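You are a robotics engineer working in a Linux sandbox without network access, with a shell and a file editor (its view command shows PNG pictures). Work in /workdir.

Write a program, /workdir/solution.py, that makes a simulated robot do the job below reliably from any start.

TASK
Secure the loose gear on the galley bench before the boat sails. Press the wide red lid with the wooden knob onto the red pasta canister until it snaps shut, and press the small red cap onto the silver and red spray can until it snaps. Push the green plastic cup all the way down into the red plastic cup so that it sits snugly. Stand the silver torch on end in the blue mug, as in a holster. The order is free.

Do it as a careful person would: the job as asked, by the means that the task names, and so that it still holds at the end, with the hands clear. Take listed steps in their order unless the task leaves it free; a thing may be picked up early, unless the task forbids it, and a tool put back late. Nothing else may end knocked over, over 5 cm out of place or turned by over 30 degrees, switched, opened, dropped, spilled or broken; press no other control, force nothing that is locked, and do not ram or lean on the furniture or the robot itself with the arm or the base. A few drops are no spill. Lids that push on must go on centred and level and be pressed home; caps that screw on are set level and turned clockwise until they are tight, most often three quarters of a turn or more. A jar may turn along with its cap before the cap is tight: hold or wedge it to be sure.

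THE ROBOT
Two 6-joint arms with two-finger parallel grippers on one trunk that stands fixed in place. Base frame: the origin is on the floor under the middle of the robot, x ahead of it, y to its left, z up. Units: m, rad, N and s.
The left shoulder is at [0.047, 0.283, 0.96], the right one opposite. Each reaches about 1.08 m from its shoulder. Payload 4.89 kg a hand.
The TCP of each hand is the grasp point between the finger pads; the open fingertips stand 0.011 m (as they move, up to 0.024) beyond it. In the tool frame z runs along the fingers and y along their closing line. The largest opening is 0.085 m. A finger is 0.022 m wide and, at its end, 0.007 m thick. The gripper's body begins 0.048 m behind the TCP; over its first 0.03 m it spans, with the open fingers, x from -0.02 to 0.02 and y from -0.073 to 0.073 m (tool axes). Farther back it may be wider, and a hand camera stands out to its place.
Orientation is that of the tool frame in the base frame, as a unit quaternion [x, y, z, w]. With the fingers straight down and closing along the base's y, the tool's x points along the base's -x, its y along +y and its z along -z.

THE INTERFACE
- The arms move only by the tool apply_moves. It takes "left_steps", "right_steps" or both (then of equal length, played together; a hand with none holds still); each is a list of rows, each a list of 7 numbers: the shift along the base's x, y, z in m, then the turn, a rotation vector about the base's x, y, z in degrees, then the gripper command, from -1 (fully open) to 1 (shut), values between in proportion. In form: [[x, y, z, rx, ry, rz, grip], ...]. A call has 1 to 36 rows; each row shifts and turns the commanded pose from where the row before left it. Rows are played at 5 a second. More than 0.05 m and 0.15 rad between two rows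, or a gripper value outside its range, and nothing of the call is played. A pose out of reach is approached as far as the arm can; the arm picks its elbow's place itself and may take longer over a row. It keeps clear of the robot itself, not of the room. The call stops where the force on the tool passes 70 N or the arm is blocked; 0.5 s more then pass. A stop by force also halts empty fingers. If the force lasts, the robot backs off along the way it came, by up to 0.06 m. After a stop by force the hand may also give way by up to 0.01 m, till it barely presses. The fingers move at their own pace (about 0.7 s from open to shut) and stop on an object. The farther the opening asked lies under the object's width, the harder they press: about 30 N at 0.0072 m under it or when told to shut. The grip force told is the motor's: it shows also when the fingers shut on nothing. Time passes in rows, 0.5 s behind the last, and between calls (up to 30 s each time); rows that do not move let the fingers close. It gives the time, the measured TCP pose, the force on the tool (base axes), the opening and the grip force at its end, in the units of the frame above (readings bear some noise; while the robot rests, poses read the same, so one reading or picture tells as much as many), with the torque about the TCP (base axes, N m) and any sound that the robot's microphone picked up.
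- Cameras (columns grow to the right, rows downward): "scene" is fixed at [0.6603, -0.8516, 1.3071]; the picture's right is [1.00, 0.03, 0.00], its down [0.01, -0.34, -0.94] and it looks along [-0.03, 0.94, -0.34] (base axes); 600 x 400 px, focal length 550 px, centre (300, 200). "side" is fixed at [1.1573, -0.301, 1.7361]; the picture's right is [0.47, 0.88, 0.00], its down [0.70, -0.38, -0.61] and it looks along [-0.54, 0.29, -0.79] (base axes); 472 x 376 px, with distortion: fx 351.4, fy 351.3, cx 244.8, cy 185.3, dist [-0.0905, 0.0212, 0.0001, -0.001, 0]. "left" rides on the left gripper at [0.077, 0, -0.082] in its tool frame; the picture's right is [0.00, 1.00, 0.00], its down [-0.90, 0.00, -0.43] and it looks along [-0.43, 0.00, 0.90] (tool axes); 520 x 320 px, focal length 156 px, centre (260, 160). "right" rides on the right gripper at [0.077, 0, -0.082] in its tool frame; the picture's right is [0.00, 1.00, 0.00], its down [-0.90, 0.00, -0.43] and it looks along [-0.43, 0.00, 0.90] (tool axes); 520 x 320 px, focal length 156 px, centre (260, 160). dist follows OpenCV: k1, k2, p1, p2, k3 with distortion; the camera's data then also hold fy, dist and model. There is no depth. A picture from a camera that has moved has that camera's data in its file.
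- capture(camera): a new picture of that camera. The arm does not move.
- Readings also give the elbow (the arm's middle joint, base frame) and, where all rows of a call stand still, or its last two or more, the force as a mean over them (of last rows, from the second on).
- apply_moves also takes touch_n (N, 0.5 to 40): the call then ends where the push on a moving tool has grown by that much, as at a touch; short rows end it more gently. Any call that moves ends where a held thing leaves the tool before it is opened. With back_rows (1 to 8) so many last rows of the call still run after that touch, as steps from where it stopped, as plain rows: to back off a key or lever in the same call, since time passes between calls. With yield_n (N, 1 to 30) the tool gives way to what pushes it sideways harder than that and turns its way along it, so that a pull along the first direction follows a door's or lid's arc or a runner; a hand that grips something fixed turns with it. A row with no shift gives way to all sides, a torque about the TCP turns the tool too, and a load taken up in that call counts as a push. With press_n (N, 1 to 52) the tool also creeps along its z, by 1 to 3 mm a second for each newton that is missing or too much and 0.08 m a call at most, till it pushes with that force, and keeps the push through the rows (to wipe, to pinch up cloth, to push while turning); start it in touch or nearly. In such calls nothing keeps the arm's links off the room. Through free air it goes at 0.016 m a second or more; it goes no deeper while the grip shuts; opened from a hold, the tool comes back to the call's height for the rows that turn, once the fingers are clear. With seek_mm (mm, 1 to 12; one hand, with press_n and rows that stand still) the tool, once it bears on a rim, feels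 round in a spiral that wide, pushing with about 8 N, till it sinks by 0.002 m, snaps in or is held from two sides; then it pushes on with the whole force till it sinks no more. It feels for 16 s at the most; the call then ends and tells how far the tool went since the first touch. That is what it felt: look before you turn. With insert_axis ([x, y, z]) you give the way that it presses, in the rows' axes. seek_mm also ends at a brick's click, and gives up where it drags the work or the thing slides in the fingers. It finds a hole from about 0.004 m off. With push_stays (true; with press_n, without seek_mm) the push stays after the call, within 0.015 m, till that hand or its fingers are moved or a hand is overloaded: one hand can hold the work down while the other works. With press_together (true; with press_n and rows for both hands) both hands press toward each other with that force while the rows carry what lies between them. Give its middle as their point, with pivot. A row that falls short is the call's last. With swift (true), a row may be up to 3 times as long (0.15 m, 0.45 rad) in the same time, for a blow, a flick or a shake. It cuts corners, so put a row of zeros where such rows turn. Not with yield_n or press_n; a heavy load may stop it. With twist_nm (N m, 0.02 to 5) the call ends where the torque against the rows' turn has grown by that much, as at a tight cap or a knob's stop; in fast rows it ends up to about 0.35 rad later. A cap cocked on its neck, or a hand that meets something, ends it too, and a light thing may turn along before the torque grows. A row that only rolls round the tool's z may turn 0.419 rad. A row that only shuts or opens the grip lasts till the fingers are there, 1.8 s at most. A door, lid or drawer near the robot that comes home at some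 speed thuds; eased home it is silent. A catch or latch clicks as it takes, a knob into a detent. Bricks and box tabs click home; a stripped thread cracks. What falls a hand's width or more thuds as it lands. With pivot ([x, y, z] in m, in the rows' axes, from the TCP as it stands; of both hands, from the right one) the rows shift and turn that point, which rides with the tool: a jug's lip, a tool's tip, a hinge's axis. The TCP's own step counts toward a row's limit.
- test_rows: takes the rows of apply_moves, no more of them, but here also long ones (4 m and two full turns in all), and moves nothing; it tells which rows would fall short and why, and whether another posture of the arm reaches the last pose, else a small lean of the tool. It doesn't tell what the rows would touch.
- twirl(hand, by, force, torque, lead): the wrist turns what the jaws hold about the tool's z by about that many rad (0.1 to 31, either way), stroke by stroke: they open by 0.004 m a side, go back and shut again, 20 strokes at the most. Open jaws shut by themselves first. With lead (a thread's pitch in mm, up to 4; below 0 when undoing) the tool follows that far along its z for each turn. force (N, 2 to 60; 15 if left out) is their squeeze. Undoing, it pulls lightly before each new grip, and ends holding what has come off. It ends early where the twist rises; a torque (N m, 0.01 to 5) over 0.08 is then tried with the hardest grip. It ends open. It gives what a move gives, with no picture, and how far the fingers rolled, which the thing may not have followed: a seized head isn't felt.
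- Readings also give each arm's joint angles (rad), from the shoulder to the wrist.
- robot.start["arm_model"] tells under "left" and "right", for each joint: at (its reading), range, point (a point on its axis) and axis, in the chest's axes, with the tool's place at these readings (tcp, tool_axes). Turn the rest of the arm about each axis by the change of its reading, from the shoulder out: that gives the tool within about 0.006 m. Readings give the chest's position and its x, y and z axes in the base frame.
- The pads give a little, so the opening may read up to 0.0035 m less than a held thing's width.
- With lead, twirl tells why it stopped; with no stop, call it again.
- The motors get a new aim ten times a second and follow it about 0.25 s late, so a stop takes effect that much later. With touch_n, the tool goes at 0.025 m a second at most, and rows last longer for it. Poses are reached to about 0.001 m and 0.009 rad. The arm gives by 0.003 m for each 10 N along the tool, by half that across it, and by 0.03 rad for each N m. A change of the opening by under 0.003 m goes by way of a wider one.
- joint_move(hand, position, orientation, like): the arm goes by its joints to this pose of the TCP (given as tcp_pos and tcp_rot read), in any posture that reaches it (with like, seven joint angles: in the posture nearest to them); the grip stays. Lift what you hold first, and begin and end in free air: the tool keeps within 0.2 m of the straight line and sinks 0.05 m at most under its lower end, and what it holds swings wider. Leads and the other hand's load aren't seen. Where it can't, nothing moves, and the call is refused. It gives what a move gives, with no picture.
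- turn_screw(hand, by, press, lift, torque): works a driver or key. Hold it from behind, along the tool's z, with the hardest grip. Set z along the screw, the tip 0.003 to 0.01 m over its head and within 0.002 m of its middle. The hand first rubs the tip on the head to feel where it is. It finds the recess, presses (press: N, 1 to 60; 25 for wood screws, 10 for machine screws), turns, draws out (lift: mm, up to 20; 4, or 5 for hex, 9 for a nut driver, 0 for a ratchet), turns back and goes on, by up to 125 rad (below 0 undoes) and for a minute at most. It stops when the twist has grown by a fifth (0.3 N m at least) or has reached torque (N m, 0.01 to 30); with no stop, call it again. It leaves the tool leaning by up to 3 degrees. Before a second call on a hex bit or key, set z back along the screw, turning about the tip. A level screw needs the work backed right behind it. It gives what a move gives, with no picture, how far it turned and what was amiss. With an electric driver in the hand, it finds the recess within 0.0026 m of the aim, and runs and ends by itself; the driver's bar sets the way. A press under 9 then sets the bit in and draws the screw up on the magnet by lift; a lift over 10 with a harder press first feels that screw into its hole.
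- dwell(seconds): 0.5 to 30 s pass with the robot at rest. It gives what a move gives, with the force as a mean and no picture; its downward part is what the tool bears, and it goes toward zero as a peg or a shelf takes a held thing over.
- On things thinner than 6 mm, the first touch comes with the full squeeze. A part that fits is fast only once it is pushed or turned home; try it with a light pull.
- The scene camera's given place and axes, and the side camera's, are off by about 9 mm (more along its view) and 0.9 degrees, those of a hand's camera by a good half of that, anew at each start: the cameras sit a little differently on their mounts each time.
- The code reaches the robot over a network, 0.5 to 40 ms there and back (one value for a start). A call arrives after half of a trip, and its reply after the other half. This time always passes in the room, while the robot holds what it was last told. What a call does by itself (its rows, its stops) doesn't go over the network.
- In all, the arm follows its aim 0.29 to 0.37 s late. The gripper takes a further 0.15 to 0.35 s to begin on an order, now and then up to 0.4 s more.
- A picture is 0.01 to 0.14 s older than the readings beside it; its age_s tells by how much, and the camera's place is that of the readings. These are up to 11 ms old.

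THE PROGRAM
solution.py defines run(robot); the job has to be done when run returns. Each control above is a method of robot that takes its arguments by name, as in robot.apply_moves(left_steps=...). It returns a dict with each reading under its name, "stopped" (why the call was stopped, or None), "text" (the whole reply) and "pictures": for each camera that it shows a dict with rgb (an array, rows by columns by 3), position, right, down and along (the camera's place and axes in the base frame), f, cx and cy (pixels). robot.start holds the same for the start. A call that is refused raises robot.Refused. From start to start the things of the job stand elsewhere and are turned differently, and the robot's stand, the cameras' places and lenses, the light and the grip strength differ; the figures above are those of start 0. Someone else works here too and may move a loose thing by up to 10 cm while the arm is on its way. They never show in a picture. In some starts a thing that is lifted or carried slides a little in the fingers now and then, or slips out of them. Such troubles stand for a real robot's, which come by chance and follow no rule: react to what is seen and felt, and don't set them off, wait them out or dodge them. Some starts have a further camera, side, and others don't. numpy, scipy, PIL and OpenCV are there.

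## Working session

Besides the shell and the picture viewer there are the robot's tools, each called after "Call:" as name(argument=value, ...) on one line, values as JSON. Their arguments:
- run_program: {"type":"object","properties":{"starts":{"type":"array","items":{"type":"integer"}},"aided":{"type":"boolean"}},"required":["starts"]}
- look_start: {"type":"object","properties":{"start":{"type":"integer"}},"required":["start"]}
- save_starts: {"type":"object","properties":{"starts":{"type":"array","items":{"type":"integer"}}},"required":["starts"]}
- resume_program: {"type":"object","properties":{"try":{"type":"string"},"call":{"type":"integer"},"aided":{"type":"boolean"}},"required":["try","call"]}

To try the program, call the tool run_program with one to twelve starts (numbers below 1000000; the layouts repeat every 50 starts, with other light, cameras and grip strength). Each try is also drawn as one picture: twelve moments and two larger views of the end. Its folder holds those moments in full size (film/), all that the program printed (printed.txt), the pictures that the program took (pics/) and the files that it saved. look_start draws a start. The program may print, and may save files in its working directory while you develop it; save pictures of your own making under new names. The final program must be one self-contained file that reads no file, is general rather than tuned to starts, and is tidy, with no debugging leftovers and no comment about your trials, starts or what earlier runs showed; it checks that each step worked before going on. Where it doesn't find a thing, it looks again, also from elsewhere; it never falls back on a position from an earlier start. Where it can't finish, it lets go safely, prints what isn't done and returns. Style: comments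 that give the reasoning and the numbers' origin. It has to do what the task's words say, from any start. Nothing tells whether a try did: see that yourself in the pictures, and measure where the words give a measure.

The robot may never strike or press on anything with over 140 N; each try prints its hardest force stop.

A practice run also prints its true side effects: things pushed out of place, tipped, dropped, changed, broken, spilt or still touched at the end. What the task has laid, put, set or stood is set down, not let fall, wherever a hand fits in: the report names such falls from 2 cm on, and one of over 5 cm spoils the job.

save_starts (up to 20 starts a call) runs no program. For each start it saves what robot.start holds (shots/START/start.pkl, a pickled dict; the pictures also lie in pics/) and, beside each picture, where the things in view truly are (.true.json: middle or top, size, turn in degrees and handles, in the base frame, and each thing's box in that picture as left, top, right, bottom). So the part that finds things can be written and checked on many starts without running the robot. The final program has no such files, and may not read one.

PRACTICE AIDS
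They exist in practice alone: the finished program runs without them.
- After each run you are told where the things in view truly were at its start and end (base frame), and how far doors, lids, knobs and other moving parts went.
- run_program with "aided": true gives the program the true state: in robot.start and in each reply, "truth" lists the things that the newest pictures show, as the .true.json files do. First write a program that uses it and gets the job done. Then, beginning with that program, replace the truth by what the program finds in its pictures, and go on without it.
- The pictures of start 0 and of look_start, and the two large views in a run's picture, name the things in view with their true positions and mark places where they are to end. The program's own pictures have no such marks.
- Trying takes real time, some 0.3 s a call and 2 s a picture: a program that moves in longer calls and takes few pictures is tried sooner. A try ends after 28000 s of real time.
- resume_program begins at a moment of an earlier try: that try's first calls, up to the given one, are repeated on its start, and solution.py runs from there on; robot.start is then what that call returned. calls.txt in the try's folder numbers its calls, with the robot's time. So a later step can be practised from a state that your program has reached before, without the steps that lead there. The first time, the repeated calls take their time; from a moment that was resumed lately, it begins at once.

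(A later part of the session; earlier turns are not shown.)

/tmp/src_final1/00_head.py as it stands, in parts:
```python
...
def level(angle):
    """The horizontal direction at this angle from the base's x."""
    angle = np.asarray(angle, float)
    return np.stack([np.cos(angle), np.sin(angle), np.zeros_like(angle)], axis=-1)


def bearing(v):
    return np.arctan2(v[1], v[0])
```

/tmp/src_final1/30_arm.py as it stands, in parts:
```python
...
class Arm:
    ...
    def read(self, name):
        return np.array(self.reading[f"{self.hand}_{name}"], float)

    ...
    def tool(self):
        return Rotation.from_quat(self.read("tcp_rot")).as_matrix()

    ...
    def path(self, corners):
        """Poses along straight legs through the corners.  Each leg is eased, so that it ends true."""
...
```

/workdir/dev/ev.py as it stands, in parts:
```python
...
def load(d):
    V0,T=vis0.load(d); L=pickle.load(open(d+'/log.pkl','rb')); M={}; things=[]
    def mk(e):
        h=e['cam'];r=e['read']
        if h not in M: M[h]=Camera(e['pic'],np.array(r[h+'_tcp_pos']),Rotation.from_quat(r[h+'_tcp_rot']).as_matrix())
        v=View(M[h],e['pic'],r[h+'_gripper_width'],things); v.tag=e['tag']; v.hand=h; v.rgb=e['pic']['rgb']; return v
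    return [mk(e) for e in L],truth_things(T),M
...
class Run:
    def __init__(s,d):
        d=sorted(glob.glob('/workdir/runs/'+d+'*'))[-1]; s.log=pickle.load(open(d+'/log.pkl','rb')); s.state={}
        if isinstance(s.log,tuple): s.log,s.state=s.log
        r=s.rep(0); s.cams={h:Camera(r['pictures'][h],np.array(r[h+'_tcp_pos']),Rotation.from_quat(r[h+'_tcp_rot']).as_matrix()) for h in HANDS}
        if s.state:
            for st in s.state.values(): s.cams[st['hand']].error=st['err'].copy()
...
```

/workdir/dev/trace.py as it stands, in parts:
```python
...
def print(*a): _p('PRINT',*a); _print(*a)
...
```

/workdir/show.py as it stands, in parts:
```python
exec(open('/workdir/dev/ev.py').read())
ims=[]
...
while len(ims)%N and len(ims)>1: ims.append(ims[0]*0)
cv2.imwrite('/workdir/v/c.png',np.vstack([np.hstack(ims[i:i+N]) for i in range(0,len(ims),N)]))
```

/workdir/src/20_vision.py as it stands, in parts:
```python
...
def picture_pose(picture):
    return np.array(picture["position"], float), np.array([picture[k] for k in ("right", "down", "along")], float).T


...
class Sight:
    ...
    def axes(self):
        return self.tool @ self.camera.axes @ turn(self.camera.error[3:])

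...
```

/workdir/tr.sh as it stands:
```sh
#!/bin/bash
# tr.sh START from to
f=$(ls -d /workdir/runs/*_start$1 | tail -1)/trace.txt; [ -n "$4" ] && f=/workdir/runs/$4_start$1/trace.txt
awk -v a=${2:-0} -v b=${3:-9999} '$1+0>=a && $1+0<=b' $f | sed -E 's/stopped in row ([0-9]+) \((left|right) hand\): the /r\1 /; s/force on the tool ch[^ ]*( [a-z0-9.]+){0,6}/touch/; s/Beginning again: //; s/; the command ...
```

```bash
cd /workdir; ./tr.sh 1007 22 140 078 | cut -c1-170; echo; ./tr.sh 1009 84 140 078 | cut -c1-170
```

```text
 22 57.0 find green cup at [908 169 910] err [1 -0.3 -1 ] tilt 0.0/0 [0 0 1] 0.75
 22 57.0 find canister at [813 -264 928] err [0.8 -0 0.5] tilt 0.0/0 [0 0 1] 0.77
 22 57.0 find lid at [590 -410 882] err [-0.3 0 -0.5] tilt 0.0/0 [0 0 1] 0.88
 22 57.0 find blue mug at [526 -232 899] err [-0.4 0.4 35 ] tilt 0.0/None [0 0 1] 0.51
 22 57.0 find red cup at [702 -112 910] err [0.8 0 0 ] tilt 0.0/0 [0 0 1] 0.74
 22 57.0 find cap at [611 329 883] [0 0 1] 0.79
 22 57.0 find spray can at [553 179 940] err [0.8 -0.4 -0.5] tilt 0.0/0 [0 0 1] 0.66
 22 57.0 find spray can at [840 617 940] err [287.7 438.4 -0.5] tilt 0.0/0 [0 0 1] 0.42
 22 57.0 find torch at [498 16 879] err [1.8 1.6 -3 ] tilt 93.4/0 [0.2 1 -0.1] 0.62
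 22 57.0 find torch at [498 16 879] err [2 1.8 -3 ] tilt 93.4/0 [0.2 1 -0.1] 0.61
 22 57.0 cloth_place [839.3 180.3] true []
 22 57.0 cams [0.3 6.8 -11.8 -6.7 2.6 -6.6] [5.1 -4.3 3.6 8.2 -10.6 -5.6]
 22 57.0 TAKE lid right [589.7 -410 910.1] [350 0]
 25 76.3 confirm lid at [591 -410 882] err [0.7 0.3 -0.5] tilt 0.0/0 n 145 sup 0.98
 27 79.6 confirm lid at [591 -410 882] err [0.6 0.3 -0.5] tilt 0.0/0 n 136 sup 0.93
 29 81.8 confirm lid at [590 -410 882] err [0.4 0.4 -0.5] tilt 0.0/0 n 119 sup 0.87
 33 86.6 load lid at [591 -410 904] err [1.1 -0.6 -0.7] tilt 0.2/0 held [-0.9 -0 50.7] seen [1.2 0.6 -1.8] 0.97 [] w 0.0209
 35 90.4 load lid at [813 -444 1049] err [0.8 0 -0.8] tilt 0.1/0 held [-0.9 -0 50.7] seen [1.1 0.3 -2.3] 0.97 [] w 0.0209
 35 90.4 confirm canister at [813 -264 928] err [0.8 -0.1 0.5] tilt 0.0/0 n 243 sup 0.88
 37 93.5 load lid at [812 -262 1044] err [0.3 0.2 0.2] tilt 0.1/2 held [-0.9 -0 50.7] seen [0.6 1.3 -1.4] 0.94 [] w 0.0209
 37 93.5 confirm canister at [813 -264 928] err [0.5 -0 0.5] tilt 0.0/0 n 76 sup 0.92
 44 106.5 move right 15 z 1.0319 F [-0.6, 0.3, 1.9] w 0.0209 snap r16 touch
 44 106.5 letgo [811.3 -263.7 1031.9] [10 0.3] foot-goal [0 -0.1 -0.3] f 30.4
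 50 115.3 target canister at [812 -263 928] err [0.8 0.8 0.5] tilt 0.0/0 0.96 
 50 115.3 inspect lid at [812 -263 1005] err [0.6 1 1.7] tilt 0.4/0 [-0 0 1] 0.78
 50 115.3 covering 0.91
 50 115.3 inspect True [-0.2 0 1.7]
 50 115.3 TAKE cap left [610.6 329.1 886 ] [0 0]
 54 127.2 confirm cap at [610 329 883] err [0.1 -0.6 0 ] tilt 0.0/0 n 84 sup 0.99
 56 130.5 confirm cap at [610 329 883] err [0.3 -0.7 0 ] tilt 0.0/0 n 88 sup 0.99
 58 133.7 confirm cap at [610 329 883] err [0 -0.7 0 ] tilt 0.0/0 n 74 sup 1.00
 61 137.5 load cap at [611 328 909] err [-0.5 0.4 0 ] tilt 0.0/0 held [-0.1 -0 26.2] seen [0.4 -0.6 -1.1] 1.00 [] w 0.0658
 63 141.9 load cap at [552 178 1070] err [-0.2 0.6 0.6] tilt 0.3/0 held [-0.1 -0 26.2] seen [0.2 -0.2 -1.1] 1.00 [] w 0.0658
 63 141.9 confirm spray can at [553 179 940] err [0.9 -0.2 -0.5] tilt 0.0/0 n 103 sup 0.81
 71 157.3 move left 22 z 1.0158 F [0.5, 1.2, 0.2] w 0.0658 snap r17 touch
 71 157.3 letgo [553.2 178.2 1015.8] [-19.9 0.2] foot-goal [0.5 -0.7 -0.4] f 30.0
 77 165.5 target spray can at [553 178 940] err [1.1 -1.2 -0.5] tilt 0.0/0 0.55 0.55 0.55
 77 165.5 inspect cap at [552 178 1013] err [0.5 -1.2 0.3] tilt 1.5/0 [0 0 1] 0.80
 77 165.5 covering 0.96
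 77 165.5 inspect True [-1.2 -0.1 0.3]
 77 165.5 TAKE torch right [503.6 38.9 887.4] [76 -7.5]
 81 179.0 confirm torch at [497 16 879] err [0.6 1.8 -3 ] tilt 93.4/0 n 141 sup 0.70
 83 182.4 confirm torch at [497 16 879] err [0.8 2 -3 ] tilt 93.4/0 n 141 sup 0.70
 85 185.7 confirm torch at [497 17 879] err [0.8 3 -3 ] tilt 93.4/0 n 133 sup 0.72
 88 190.9 move right None z 0.9493 F [0.3, -0.7, -0.1] w 0.0 r5 held thing left the tool;
 88 190.9 PRINT the right hand lost its hold.
 99 218.3 find torch at [492 23 879] err [3.4 0.6 -3 ] tilt 93.4/36 [0.3 0.9 -0.1] 0.63
 99 218.3 find torch at [493 23 879] err [3.6 0.8 -3 ] tilt 93.4/36 [0.3 0.9 -0.1] 0.64
 99 218.3 find torch at [508 61 879] err [18.6 38.6 -3 ] tilt 93.4/36 [0.3 0.9 -0.1] 0.34
 99 218.3 find torch at [514 77 879] err [25.3 55 -3 ] tilt 93.4/36 [-0.4 -0.9 -0.1] 0.34
 99 218.3 find torch at [470 -18 879] err [-19.2 -39.7 -3 ] tilt 93.4/36 [-0.2 -1 -0.1] 0.34
 99 218.3 TAKE torch right [500.8 45.6 887.4] [70.3 -7.5]
103 232.2 confirm torch at [492 24 879] err [3.4 1.7 -3 ] tilt 93.4/36 n 141 sup 0.69
105 235.6 confirm torch at [492 24 879] err [3.1 2 -3 ] tilt 93.4/36 n 141 sup 0.69
107 238.9 confirm torch at [492 24 879] err [3.2 2.3 -3 ] tilt 93.4/36 n 132 sup 0.74
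111 243.7 PRINT the torch has slipped out of the fingers.
113 246.0 move left None z 1.2514 F [0.0, 0.4, -0.2] w 0.0848 r1 held thing left the tool;
123 271.4 find torch at [494 33 879] err [2.3 -1.8 -3 ] tilt 93.4/36 [0.3 1 -0.1] 0.59
123 271.4 find torch at [495 36 879] err [2.8 0.6 -3 ] tilt 93.4/36 [0.3 1 -0.1] 0.62
123 271.4 find torch at [517 100 879] err [24.9 65.2 -3 ] tilt 93.4/36 [-0.3 -0.9 -0.1] 0.35
123 271.4 find torch at [523 114 879] err [30.8 79.3 -3 ] tilt 93.4/36 [-0.3 -0.9 -0.1] 0.36
123 271.4 TAKE torch right [501.4 57.5 886.2] [73.3 0 ]
127 285.6 confirm torch at [495 37 879] err [2.7 2.3 -3 ] tilt 93.4/36 n 141 sup 0.72
129 289.0 confirm torch at [494 36 879] err [2.2 1 -3 ] tilt 93.4/36 n 141 sup 0.72
131 292.4 confirm torch at [494 36 879] err [2.1 1 -3 ] tilt 93.4/36 n 122 sup 0.77
134 296.2 load torch at [494 35 939] err [1.6 1.2 -3 ] tilt 93.5/36 held [106.1 -0 2.1] seen [2.1 -0.2 -0.9] 0.91 [] w 0.0302
134 296.2 SETDOWN [660 30 879] [0 1 -0.1]
135 299.0 Traceback (most recent call last):
135 299.0 cpu 21 rss 253

 86 191.1 load torch at [611 308 932] err [0.2 -1.8 -7.8] tilt 94.9/0 held [89.2 -0.1 77.3] seen [0 -0 -0] 0.52 [0.52 0.58] w 0.0302
 88 197.9 load torch at [686 -227 1093] err [-5.7 4.6 1.4] tilt 1.1/97 held [89.2 -0.1 77.3] seen [-0.7 0.5 -1.9] 0.59 [0.59 0.60] w 0.0297
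 88 197.9 confirm blue mug at [539 -152 899] err [-2 -0.1 35 ] tilt 0.0/None n 174 sup 0.87
 90 201.1 load torch at [538 -152 1080] err [-4.9 4.9 1.9] tilt 1.0/97 held [89.2 -0.1 77.3] seen [-0.8 0.5 -1.2] 0.57 [0.57 0.60] w 0.0297
 90 201.1 confirm blue mug at [541 -153 899] err [0.3 -1.3 35 ] tilt 0.0/None n 59 sup 0.95
 98 218.5 move right 2.5 z 0.9829 F [-0.2, -0.5, 0.5] w 0.0297 r8 touch
 98 218.5 letgo [551 -168.2 982.9] [-239.8 57.6] foot-goal [0.9 0.2 2.2] f 41.8
104 227.2 target blue mug at [541 -154 899] err [-0.1 -1.5 35 ] tilt 0.0/None 0.57 0.57 0.57
104 227.2 inspect torch at [540 -153 945] err [-4.1 1.2 -0.8] tilt 1.4/93 [0 -0 1] 0.55
104 227.2 covering 1.00
104 227.2 inspect True [-2.9 1 -1.8]
104 227.2 TAKE green cup left [790.8 276.8 952 ] [0 7.5]
108 241.1 confirm green cup at [790 276 910] err [0.1 0.3 -1 ] tilt 0.0/1 n 133 sup 0.84
110 244.4 confirm green cup at [790 276 910] err [-0.3 0.4 -1 ] tilt 0.0/1 n 151 sup 0.88
112 247.3 confirm green cup at [789 277 910] err [-0.5 0.5 -1 ] tilt 0.0/1 n 141 sup 0.75
116 252.5 load green cup at [789 275 935] err [-0.3 -0 -1.1] tilt 0.4/1 held [12.1 0 91 ] seen [0.3 0.9 -2.5] 0.99 [] w 0.0733
119 257.3 load green cup at [626 -112 1044] err [-0.2 0.2 -1.8] tilt 0.1/0 held [12.1 0 91 ] seen [0.2 0.4 -3 ] 0.98 [] w 0.0725
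119 257.3 confirm red cup at [784 -20 910] err [1.2 0.6 0 ] tilt 0.0/0 n 166 sup 0.98
121 260.4 load green cup at [784 -17 1037] err [-0.5 1.1 1.5] tilt 1.5/0 held [14.1 0.8 87.6] seen [-0 0 -0] 0.98 [] w 0.0725
121 260.4 confirm red cup at [782 -20 910] err [-0.7 0.6 0 ] tilt 0.0/0 n 95 sup 0.85
128 275.8 move left 18 z 0.9954 F [0.0, 0.4, 1.5] w 0.0725 r16 touch
129 279.5 move left 36 z 0.9940 F [-0.7, 0.5, 21.2] w 0.0721 None
129 279.5 letgo [782.2 -21.9 994 ] [-29.7 9.4] foot-goal [0.6 -0.9 0.8] f 37.4
135 288.9 target red cup at [781 -21 910] err [-0.8 0.8 0 ] tilt 0.0/0 0.44 0.44 0.46
135 288.9 inspect green cup at [781 -22 956] err [-1.5 0.5 0.4] tilt 1.8/0 [0 0 1] 0.60
135 288.9 covering 0.73
135 288.9 inspect True [-2.2 -0.7 1.9]
135 288.9 Traceback (most recent call last):
135 288.9 cpu 17 rss 250
```

```bash
cd /workdir; cat > /tmp/p.py <<'E'
exec(open('/workdir/dev/ev.py').read())
import json,os
d='/workdir/runs/'+sys.argv[1]; calls=[l.split() for l in open(d+'/calls.txt') if l[0].isdigit()]
caps=[c for c in calls if c[3]=='capture']
fs=sorted([f for f in glob.glob(d+'/pics/*.json') if not os.path.basename(f).startswith('000')],key=lambda f:int(os.path.basename(f).split('_')[0]))
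print(len(caps),len(fs),os.path.basename(fs[0]),json.load(open(fs[0])).keys())
A=np.array([[0,1,0],[-0.9,0,-0.43],[-0.43,0,0.9]]).T
ims=[]
for c,f in zip(caps,fs):
    if not float(sys.argv[2])<float(c[1])<float(sys.argv[3]): continue
    j=json.load(open(f)); eye,axes=picture_pose(j); tool=axes@np.linalg.inv(A); tcp=eye-tool@[0.077,0,-0.082]
    yaw=bearing(tool[:,1])-np.pi/2; lean=np.arctan2(tool[:,2]@level(yaw),-tool[2,2])
    print(c[0],c[1],os.path.basename(f),(tcp*1000).round(),np.degrees([yaw,lean]).round())
    im=cv2.imread(f[:-4]+'png'); cv2.putText(im,c[0],(5,20),0,.7,(255,255,0),2); ims.append(cv2.resize(im,(390,240)))
ims=ims[-12:]
while len(ims)%4: ims.append(ims[0]*0)
cv2.imwrite('/workdir/v/c.png',np.vstack([np.hstack(ims[i:i+4]) for i in range(0,len(ims),4)]))
E
python3 /tmp/p.py 077_start1009 180 235; python3 /tmp/p.py 077_start1007 560 620; python3 /tmp/p.py 077_start1007 200 345;  awk '$2>268 && $2<345' runs/077_start1007/calls.txt | tr '\n' ';'
```

```text
137 137 004_left.json dict_keys(['position', 'right', 'down', 'along', 'f', 'cx', 'cy', 'age_s'])
82 181.5 101_left.json [ 693.  537. 1071.] [60.  7.]
89 197.6 110_left.json [ 728.  597. 1085.] [ 0. 26.]
91 199.8 112_left.json [ 727.  474. 1085.] [-0. 26.]
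96 216.9 118_right.json [580. 302. 997.] [-167.  -37.]
98 220.3 121_right.json [579. 302. 938.] [-166.  -38.]
100 223.6 123_right.json [577. 302. 883.] [-167.  -37.]
104 228.6 127_right.json [576. 302. 944.] [-167.  -37.]
147 147 004_left.json dict_keys(['position', 'right', 'down', 'along', 'f', 'cx', 'cy', 'age_s'])
254 560.5 294_left.json [ 662.  535. 1118.] [-90.  26.]
256 564.9 297_left.json [ 565.  563. 1121.] [-0. 26.]
258 569.8 299_left.json [ 538.  466. 1116.] [90. 26.]
260 575.5 301_left.json [ 554.  178. 1220.] [-0. -0.]
262 579.1 303_left.json [ 797.  160. 1147.] [-0. 15.]
264 583.6 305_left.json [ 615.  356. 1120.] [ 74. -15.]
266 590.4 307_left.json [ 657.  131. 1119.] [-74.  -0.]
268 594.9 310_left.json [ 576.  199. 1128.] [-149.  -20.]
271 606.4 313_right.json [ 555. -178. 1220.] [-0. -0.]
273 610.0 315_right.json [ 795. -160. 1148.] [-0. 15.]
275 614.5 317_right.json [ 617. -360. 1117.] [-75. -15.]
147 147 004_left.json dict_keys(['position', 'right', 'down', 'along', 'f', 'cx', 'cy', 'age_s'])
97 208.7 121_left.json [ 610.  329. 1001.] [-0.  0.]
99 212.0 123_left.json [611. 330. 943.] [0. 0.]
101 215.3 125_left.json [609. 330. 885.] [-0. -0.]
105 220.5 130_left.json [609. 326. 909.] [ 0. -0.]
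112 234.5 138_left.json [ 686.  215. 1118.] [-90.  25.]
114 237.6 140_left.json [ 509.  319. 1117.] [-90.  26.]
116 245.4 142_left.json [ 744.  215. 1120.] [-270.   25.]
120 269.8 147_left.json [ 601.  285. 1018.] [-108.    8.]
122 273.1 149_left.json [598. 287. 959.] [-105.    7.]
124 276.9 152_left.json [601. 285. 890.] [-105.    7.]
128 282.6 156_left.json [599. 285. 917.] [-105.    8.]
163 340.5 194_left.json [504.  40. 999.] [ 76. -22.]
165 344.0 196_left.json [506.  41. 942.] [ 74. -22.]
118 268.3 s apply_moves;119 269.8 s apply_moves;120 269.8 s capture;121 273.1 s apply_moves;122 273.1 s capture;123 276.9 s apply_moves;124 276.9 s capture;125 278.5 s apply_moves;126 281.1 s apply_moves;127 282.6 s apply_moves;128 282.6 s capture;129 284.8 s dwell;130 287.3 s apply_moves;131 288.1 s apply_moves;132 290.2 s dwell;133 291.1 s apply_moves;134 292.0 s apply_moves;135 294.0 s dwell;136 294.9 s apply_moves;137 295.8 s apply_moves;138 297.6 s dwell;139 298.5 s apply_moves;140 299.4 s apply_moves;141 301.2 s dwell;142 302.1 s apply_moves;143 303.0 s apply_moves;144 304.8 s dwell;145 305.7 s apply_moves;146 306.6 s apply_moves;147 308.5 s dwell;148 309.4 s apply_moves;149 310.3 s apply_moves;150 312.1 s dwell;151 313.0 s apply_moves;152 313.8 s apply_moves;153 315.7 s dwell;154 316.6 s apply_moves;155 317.5 s apply_moves;156 319.3 s dwell;157 320.2 s apply_moves;158 321.1 s apply_moves;159 328.4 s apply_moves;160 330.3 s apply_moves;161 338.2 s apply_moves;162 340.5 s apply_moves;163 340.5 s capture;164 344.0 s apply_moves;165 344.0 s capture;
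```

View /workdir/v/c.png

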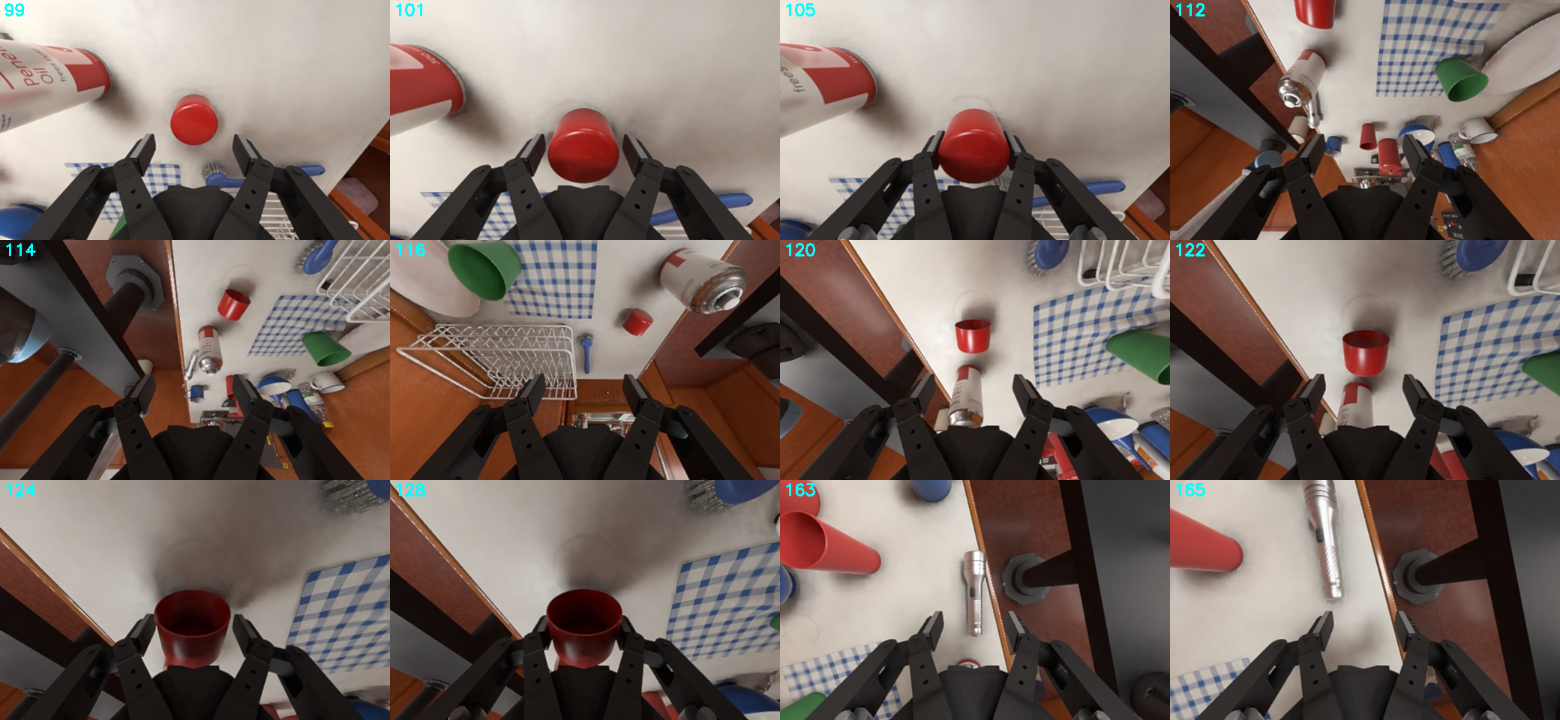

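```bash
cd /workdir; cat src/00_head.py src/30_arm.py src/40_plan.py
```

```text
"""Secure the loose gear on the galley bench: two snap lids, two cups and a torch.

Every thing of the job is a solid of revolution of known profile.  The hand
cameras find the things by their outlines, and the same outlines calibrate the
cameras' mounts.  Each step then chooses a hand and a grasp that reach and keep
clear, looks again on the way in, measures the thing in the fingers, sets it
down by touch and presses it home.  A step that goes amiss is begun again from a
fresh look.  Should the dish cloth come up with the green cup, the other hand
peels it off and it is laid back in its place.

Units are m, rad and N; places are in the base frame.
"""
from contextlib import suppress
from dataclasses import dataclass, replace
from itertools import chain, islice, product

import cv2
import numpy as np
from scipy import ndimage
from scipy.linalg import block_diag
from scipy.spatial.transform import Rotation

BENCH = 0.86                      # height of the bench top
FULL_OPENING = 0.085
UP = np.array([0.0, 0.0, 1.0])
HANDS = ("left", "right")


def unit(v):
    return v / np.maximum(np.linalg.norm(v, axis=-1, keepdims=True), 1e-9)


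def dot(a, b):
    return np.sum(a * b, axis=-1)


def ramp(x, low, high):
    """0 below low, 1 above high and linear between."""
    return np.clip((x - low) / (high - low), 0.0, 1.0)


def turn(rotation_vector):
    return Rotation.from_rotvec(rotation_vector).as_matrix()


def level(angle):
    """The horizontal direction at this angle from the base's x."""
    angle = np.asarray(angle, float)
    return np.stack([np.cos(angle), np.sin(angle), np.zeros_like(angle)], axis=-1)


def bearing(v):
    return np.arctan2(v[1], v[0])


# ---------------------------------------------------------------- the arms
#
# The fingers always close along a level line, so a pose is (x, y, z, yaw, lean): the fingers
# point down, leaning toward the yaw, and the camera rides on the side away from the yaw.

class Trouble(Exception):
    """A step did not go as planned, and has to be begun again from a fresh look."""


class Touch(Trouble):
    """A guarded move met something."""


def tool_axes(poses):
    yaw, lean = poses[..., 3], poses[..., 4, None]
    along, closing = level(yaw) * np.sin(lean) - UP * np.cos(lean), level(yaw + np.pi / 2)
    return np.stack([np.cross(closing, along), closing, along], axis=-1)


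def raised(poses, height):
    return poses + np.multiply.outer(height, [0, 0, 1, 0, 0])


def between(start, end, shares):
    return start + np.multiply.outer(shares, end - start)


def posture(hand, poses):
    """The elbow-up posture for each pose: joint angles (NaN out of reach), and points of wrist and forearm.

    The lengths are those of robot.start["arm_model"].  The left arm mirrors the right one.
    """
    mirror = np.array([1, -1 if hand == "left" else 1, 1])
    base, upper, fore, offset = np.array([0.06, -0.42, 0.96]), 0.425, 0.392, 0.134
    tool = tool_axes(poses) * mirror[:, None]
    x, z = tool[..., 0], tool[..., 2]
    wrist = poses[:, :3] * mirror - 0.242 * z - base
    with np.errstate(invalid="ignore"):
        swing = np.arctan2(wrist[:, 1], wrist[:, 0]) - np.arcsin(offset / np.hypot(wrist[:, 0], wrist[:, 1]))
        ahead, side = level(swing), level(swing + np.pi / 2)
        link = unit(np.cross(z, side))
        knuckle = wrist - 0.1 * link
        out, up = dot(knuckle, ahead), knuckle[:, 2]
        elbow = np.arccos((out ** 2 + up ** 2 - upper ** 2 - fore ** 2) / (2 * upper * fore))
    shoulder = np.arctan2(out, up) - np.arctan2(fore * np.sin(elbow), upper + fore * np.cos(elbow))
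    pitch = (shoulder + elbow + np.arctan2(link[:, 2], dot(link, ahead)) + 1.3) % (2 * np.pi) - 1.3
    roll = np.arctan2(-dot(x, np.cross(z, link)), -dot(x, link))
    angles = np.c_[swing, shoulder, elbow, pitch, np.arccos(dot(z, side)), roll]
    bend, end = upper * (np.sin(shoulder)[:, None] * ahead + np.cos(shoulder)[:, None] * UP), knuckle - offset * side
    points = np.stack([wrist, knuckle, (knuckle + end) / 2, *between(end, bend, [0, 0.16, 0.32, 0.5])], axis=1)
    return angles, np.nan_to_num((points + base) * mirror)


# The joints' ranges, less 0.15 rad; the elbow and the wrist's middle joint keep off their dead points.
JOINT_RANGES = np.array([(-2.8, 2.8), (-1.5, 1.8), (0.25, 2.7), (-1.0, 4.6), (0.35, 2.8), (-2.9, 2.9)])
WRIST_RADIUS = 0.062
# The hand as balls (x, y, z, radius) in the tool frame: links, palm, body, camera and its rod.
HAND_BALLS = np.array([(0, 0.053, -0.058, 0.022), (0, -0.053, -0.058, 0.022), (0, 0.035, -0.088, 0.026),
                       (0, -0.035, -0.088, 0.026), (0, 0, -0.075, 0.025), (0, 0, -0.12, 0.042), (0, 0, -0.18, 0.045),
                       (0.083, 0, -0.094, 0.026), (0.05, 0, -0.12, 0.022), (-0.038, 0, -0.105, 0.024)])


def finger_balls(opening):
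    tip = finger_reach(opening)
    return np.array([(0, side * (opening / 2 + out), tip - back, radius) for side in (1, -1)
                     for out, back, radius in ((0.003, 0.01, 0.011), (0.008, 0.028, 0.013), (0.014, 0.046, 0.017))])


class Arm:
    """One arm with its camera and what it holds."""

    def __init__(self, robot, hand):
        self.robot, self.hand = robot, hand
        self.reading = robot.start
        self.grip = -1.0
        self.held = None              # the thing in the fingers, in the tool frame
        self.width = 0.0              # how wide it is where they hold it
        self.heard = ""               # the sounds since this was last cleared
        self.camera = Camera(robot.start["pictures"][hand], self.tcp, self.tool)

    def read(self, name):
        return np.array(self.reading[f"{self.hand}_{name}"], float)

    @property
    def tcp(self):
        return self.read("tcp_pos")

    @property
    def tool(self):
        return Rotation.from_quat(self.read("tcp_rot")).as_matrix()

    @property
    def opening(self):
        return float(np.clip(self.read("gripper_width"), 0, FULL_OPENING))

    @property
    def pose(self):
        tool = self.tool
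        yaw = bearing(tool[:, 1]) - np.pi / 2
        return np.array([*self.tcp, yaw, np.arctan2(tool[:, 2] @ level(yaw), -tool[2, 2])])

    @property
    def load(self):
        """The held thing in the base frame."""
        return self.held.moved(self.tool, self.tcp)

    @property
    def emptied(self):
        """Whether the load has left the fingers: they no longer stand at its width."""
        return abs(self.opening - self.width) > min(0.012, 0.6 * self.width)

    @property
    def safe_height(self):
        """The TCP's height at which the hand and its load clear the capped can, the tallest thing."""
        hang = self.tcp[2] - self.load.surface()[:, 2].min() if self.held else 0.0
        return BENCH + 0.21 + max(hang, 0.05)

    def hold(self, thing):
        self.held = thing.moved(self.tool.T, -self.tool.T @ self.tcp)

    def clasp(self, thing, width):
        """Shuts the fingers on a thing; gives whether they stopped at its width, and so hold it."""
        self.set_opening(0)
        if abs(self.opening - width) > min(0.006, 0.6 * width):
            return False
        # The fingers have drawn it into their middle plane.
        self.hold(thing)
        self.held, self.width = Thing(thing.kind, self.held.foot * [1, 0, 1], unit(self.held.axis * [1, 0, 1])), width
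        return True

    def send(self, rows, **options):
        """Plays rows of (shift, turn); gives why they were stopped, or None."""
        steps = [[*map(float, row), self.grip] for row in rows]
        self.reading = self.robot.apply_moves(**{f"{self.hand}_steps": steps}, **options)
        self.heard += str(self.reading.get("heard", ""))
        return self.reading["stopped"]

    def follow(self, poses, **options):
        """Goes from the measured pose through these, one to a row; gives why it was stopped, or None."""
        places = np.vstack([self.tcp, poses[:, :3]])
        tools = Rotation.from_matrix(np.concatenate([self.tool[None], tool_axes(poses)]))
        rows = np.c_[np.diff(places, axis=0), (tools[1:] * tools[:-1].inv()).as_rotvec(degrees=True)]
        for first in range(0, len(rows), 36):
            stopped = self.send(rows[first:first + 36], **options)
            if stopped:
                return stopped
        return None

    def path(self, corners):
        """Poses along straight legs through the corners.  Each leg is eased, so that it ends true."""
        start = self.pose
        start[3] += 2 * np.pi * np.round((corners[0][3] - start[3]) / (2 * np.pi))
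        legs = []
        for end in corners:
            # The fastest row stays within four fifths of a row's limits, 0.05 m and 0.15 rad.
            size = max(np.linalg.norm((end - start)[:3]) / 0.04, np.linalg.norm((end - start)[3:]) / 0.11)
            speeds = np.ones(2 + int(np.ceil(size)))
            for k, share in ((1, 0.67), (0, 0.33)):
                speeds[k] = speeds[-1 - k] = share
            if size > 0.01:
                legs.append(between(start, end, np.cumsum(speeds) / speeds.sum()))
            start = end
        return np.vstack(legs + [start])

    def move(self, *corners, guard=None):
        """Goes through the corners.  With a guard (N) it goes slowly, and a touch is trouble."""
        for _ in range(3):
            stopped = self.follow(self.path(corners), **({"touch_n": guard} if guard else {}))
            if stopped and "left the tool" in stopped and self.held is None:
                continue                      # said of a thing that has only been pressed
            if stopped and "left the tool" in stopped:
                raise Trouble(f"the {self.hand} hand lost its hold")
            if stopped:
                raise (Touch if guard else Trouble)(f"the {self.hand} arm was stopped: {stopped}")
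            break
        if np.linalg.norm(self.tcp - corners[-1][:3]) > 0.015:
            raise Trouble(f"the {self.hand} arm fell short")

    def settle(self, pose):
        """Takes out the last millimetres."""
        for _ in range(3):
            if np.linalg.norm(self.tcp - pose[:3]) > 0.0007:
                self.move(pose, guard=4)

    def push(self, depth, force, step):
        """Goes straight down by steps till the push has grown by the force; gives whether it met anything."""
        count = int(np.clip(np.ceil(depth / step), 1, 36))
        stopped = self.send([(0, 0, -depth / count, 0, 0, 0)] * count, touch_n=force)
        if stopped and "left the tool" in stopped:
            raise Trouble(f"the {self.hand} hand lost its hold")
        # A weak grip slides before it gives the whole force.
        return bool(stopped) or self.read("wrist_force")[2] > 4

    def seek(self):
        """Feels round on a rim, 5 mm wide, till the load sinks."""
        self.send(np.zeros((5, 6)), press_n=12, seek_mm=5, insert_axis=[0, 0, -1])

    def set_opening(self, opening):
        self.grip = float(np.clip(1 - 2 * opening / FULL_OPENING, -1, 1))
        self.send(np.zeros((1, 6)))           # such a row lasts till the fingers are there


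# ---------------------------------------------------------------- choosing poses

@dataclass(frozen=True)
class Job:
    """A thing to be put on or into another.  Heights count from each one's foot."""
    text: str
    kind: Kind
    target: Kind
    seat: float           # the height on the target where the thing's foot ends
    hold: float           # the height where the fingers take the thing
    width: float          # how wide it is there
    room: float           # how far below that the fingertips may reach
    opening: float        # of the fingers, on their way in and out
    push: float           # the force that brings it home
    lead: float           # how far above its seat the target already guides it
    fit: str              # "snap", "snug" or "loose"
    tips: tuple = None    # for pressing on top of a lid: the fingers' opening and the height they meet


# The torch stands on its wide head, and is held just behind its switch, where its weight
# twists it least in the fingers.  The cups come last: the green one may bring the dish cloth
# along, and by then nothing loose is left for that to sweep off.  The seats follow from the
# profiles; the pushes are somewhat over what it takes to snap or to seat each thing.
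JOBS = [
    Job("press the wide lid onto the pasta canister", LID, CANISTER, seat=0.1215, hold=0.038, width=0.021,
        room=0.0115, opening=0.06, push=15, lead=0.008, fit="snap", tips=(0.045, 0.023)),
    Job("press the cap onto the spray can", CAP, CAN, seat=0.13, hold=0.026, width=0.066,
        room=0.02, opening=FULL_OPENING, push=22, lead=0.008, fit="snap", tips=(0.01, 0.046)),
    Job("stand the torch in the mug", TORCH, MUG, seat=0.004, hold=0.106, width=0.028,
        room=0.022, opening=0.07, push=2.5, lead=0.03, fit="loose"),
    Job("push the green cup into the red cup", GREEN_CUP, RED_CUP, seat=0.0445, hold=0.092, width=0.0735,
        room=0.03, opening=FULL_OPENING, push=18, lead=0.052, fit="snug"),
]
YAWS = np.radians(np.arange(0, 360, 10))
LEANS = np.radians(np.arange(-75, 76, 7.5))


def strain(hand, poses, opening, things, clutter, held=None, handled=()):
    """How ill each pose suits the arm: 0 is easy, infinite is out of reach or in collision.

    held is a thing in the tool frame.  The things in handled stand in for those of their
    kinds; the fingers and the held thing may touch them, and the hand may come closer.
    """
    angles, wrist = posture(hand, poses)
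    margins = np.nan_to_num(np.minimum(angles - JOINT_RANGES[:, 0], JOINT_RANGES[:, 1] - angles), nan=-1).min(axis=1)
    balls = [HAND_BALLS, finger_balls(opening)]
    if held:
        balls.append(np.pad(held.surface(), ((0, 0), (0, 1))))
    balls = np.vstack(balls)
    centres = np.concatenate([wrist, poses[:, None, :3] + balls[:, :3] @ tool_axes(poses).transpose(0, 2, 1)], axis=1)
    radii = np.append([WRIST_RADIUS] * wrist.shape[1], balls[:, 3])
    body = wrist.shape[1] + len(HAND_BALLS)
    gaps = (centres[:, :body, 2] - radii[:body] - BENCH).min(axis=1)
    for thing in things:
        if all(thing.kind is not other.kind for other in handled):
            gaps = np.minimum(gaps, (thing.distance(centres, with_handle=True) - radii).min(axis=1))
    for thing in handled:
        gaps = np.minimum(gaps, 2 * (thing.distance(centres[:, :body], with_handle=True) - radii[:body]).min(axis=1))
    cost = ramp(margins, 0.4, 0) ** 2 + 3 * ramp(gaps, 0.035, 0) ** 2
    if clutter:
        spread = np.where(np.arange(len(radii)) < body, 0.7 * radii, radii + 0.01)[:, None]
        tops = np.array([clutter.top(centres + spread * way) for way in level(np.arange(4) * np.pi / 2)])
        sunk = ramp((tops > BENCH) * (tops + 0.015 + radii - centres[..., 2]), 0, 0.04)
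        cost += 0.5 * sunk[..., :body].max(axis=0).sum(axis=1)
        # A thing must be taken where it is, but the fingers can choose its freer sides.
        cost += 2 * sunk[..., body:body + 6].mean(axis=(0, 2)) if handled else sunk[..., body:].max(axis=(0, 2))
    return np.where((margins > 0) & (gaps > 0.003), cost, np.inf)


def highest(hand, pose, height):
    """The pose raised to a height, or as near to it as the arm reaches."""
    poses = raised(pose, np.linspace(0, max(height - pose[2], 0), 20))
    reached = np.nan_to_num(posture(hand, poses)[0][:, 2]) > JOINT_RANGES[2, 0] + 0.1
    return poses[max(np.cumprod(reached).sum() - 1, 0)]


def route(hand, start, goal, cost_of):
    """The cheapest way to a pose: straight up, across, straight down.  Gives its corners, or None.

    The last joint can't turn all round, so the yaw may have to go the long way.  At the end of
    its reach the arm may have to draw in first, and a leaning hand to straighten before it turns.
    """
    best, best_cost = None, np.inf
    nearest = np.round((start[3] - goal[3]) / (2 * np.pi))
    shoulder = np.array([0.06, 0.42 if hand == "left" else -0.42])
    for vias, turns, rise in product(([], [0.5], [0.2, 0.8]), (0, 1, -1), (0, 0.03, 0.06, 0.1, 0.15)):
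        end = goal + [0, 0, 0, 2 * np.pi * (nearest + turns), 0]
        height = max(start[2], end[2]) + rise
        first, last = highest(hand, start, height), highest(hand, end, height)
        middles = between(first, last, vias)
        middles[:, 2] = height
        offsets = middles[:, :2] - shoulder
        middles[:, :2] = shoulder + unit(offsets) * np.minimum(np.linalg.norm(offsets, axis=1, keepdims=True), 0.7)
        if len(vias) == 2:
            middles[:, 3:] = (start[3], 0), (end[3], 0)
        corners = [start, first, *middles, last, end]
        sizes = np.linalg.norm(np.diff(corners, axis=0) * [1, 1, 1, 0.12, 0.2], axis=1)
        if sizes.sum() >= best_cost or abs(end[3] - start[3]) > 7:
            continue
        poses = np.vstack([between(a, b, np.linspace(0, 1, 2 + int(size / 0.015)))
                           for a, b, size in zip(corners, corners[1:], sizes)])
        costs = cost_of(poses)
        # The arm is at the start already: if that is tight, it only must not get worse.
        leaving = np.cumprod(np.isinf(costs)).astype(bool) & (np.arange(len(poses)) < 2 + sizes[0] / 0.015)
        cost = sizes.sum() + 0.1 * costs[~leaving].sum()
        if cost < best_cost and np.nanmax(np.abs(np.diff(posture(hand, poses)[0], axis=0))) < 1:
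            best, best_cost = corners, cost
    return best


def square_yaws(thing):
    """The yaws at which the fingers close square to a thing's axis: all, if it is upright."""
    yaws = bearing(thing.axis) + YAWS
    return yaws[np.abs(level(yaws + np.pi / 2) @ thing.axis) < 0.1]


def grasps(job, thing):
    """The poses from which the fingers can take the thing."""
    point = thing.at(job.hold)
    room = job.room if thing.upright else point[2] - BENCH - 0.003
    poses = np.array([(*point, yaw, lean) for yaw, lean in product(square_yaws(thing), LEANS)])
    # Draw back till the fingertips' lower corners (a finger is 0.022 m wide) clear what lies below.
    sin, cos = np.abs(np.sin(poses[:, 4])), np.cos(poses[:, 4])
    back = np.maximum(finger_reach(job.width) - (room - 0.011 * sin) / cos, 0)
    poses[:, :3] -= back[:, None] * tool_axes(poses)[..., 2]
    return poses[back < finger_reach(job.width) - 0.004]


def in_tool(thing, pose):
    tool = tool_axes(pose)
    return thing.moved(tool.T, -tool.T @ pose[:3])


def placings(held, goal, *yaws):
    """The poses that bring a held thing into the goal's place, one for each of these or of all its square yaws."""
    poses = np.outer(yaws or square_yaws(goal), [0, 0, 0, 1, 0])
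    lean = np.arctan2(-held.axis[0], -held.axis[2]) - np.arctan2(level(poses[:, 3]) @ goal.axis, goal.axis[2])
    poses[:, 4] = (lean + np.pi) % (2 * np.pi) - np.pi
    poses[:, :3] = goal.foot - tool_axes(poses) @ held.foot
    return poses
```

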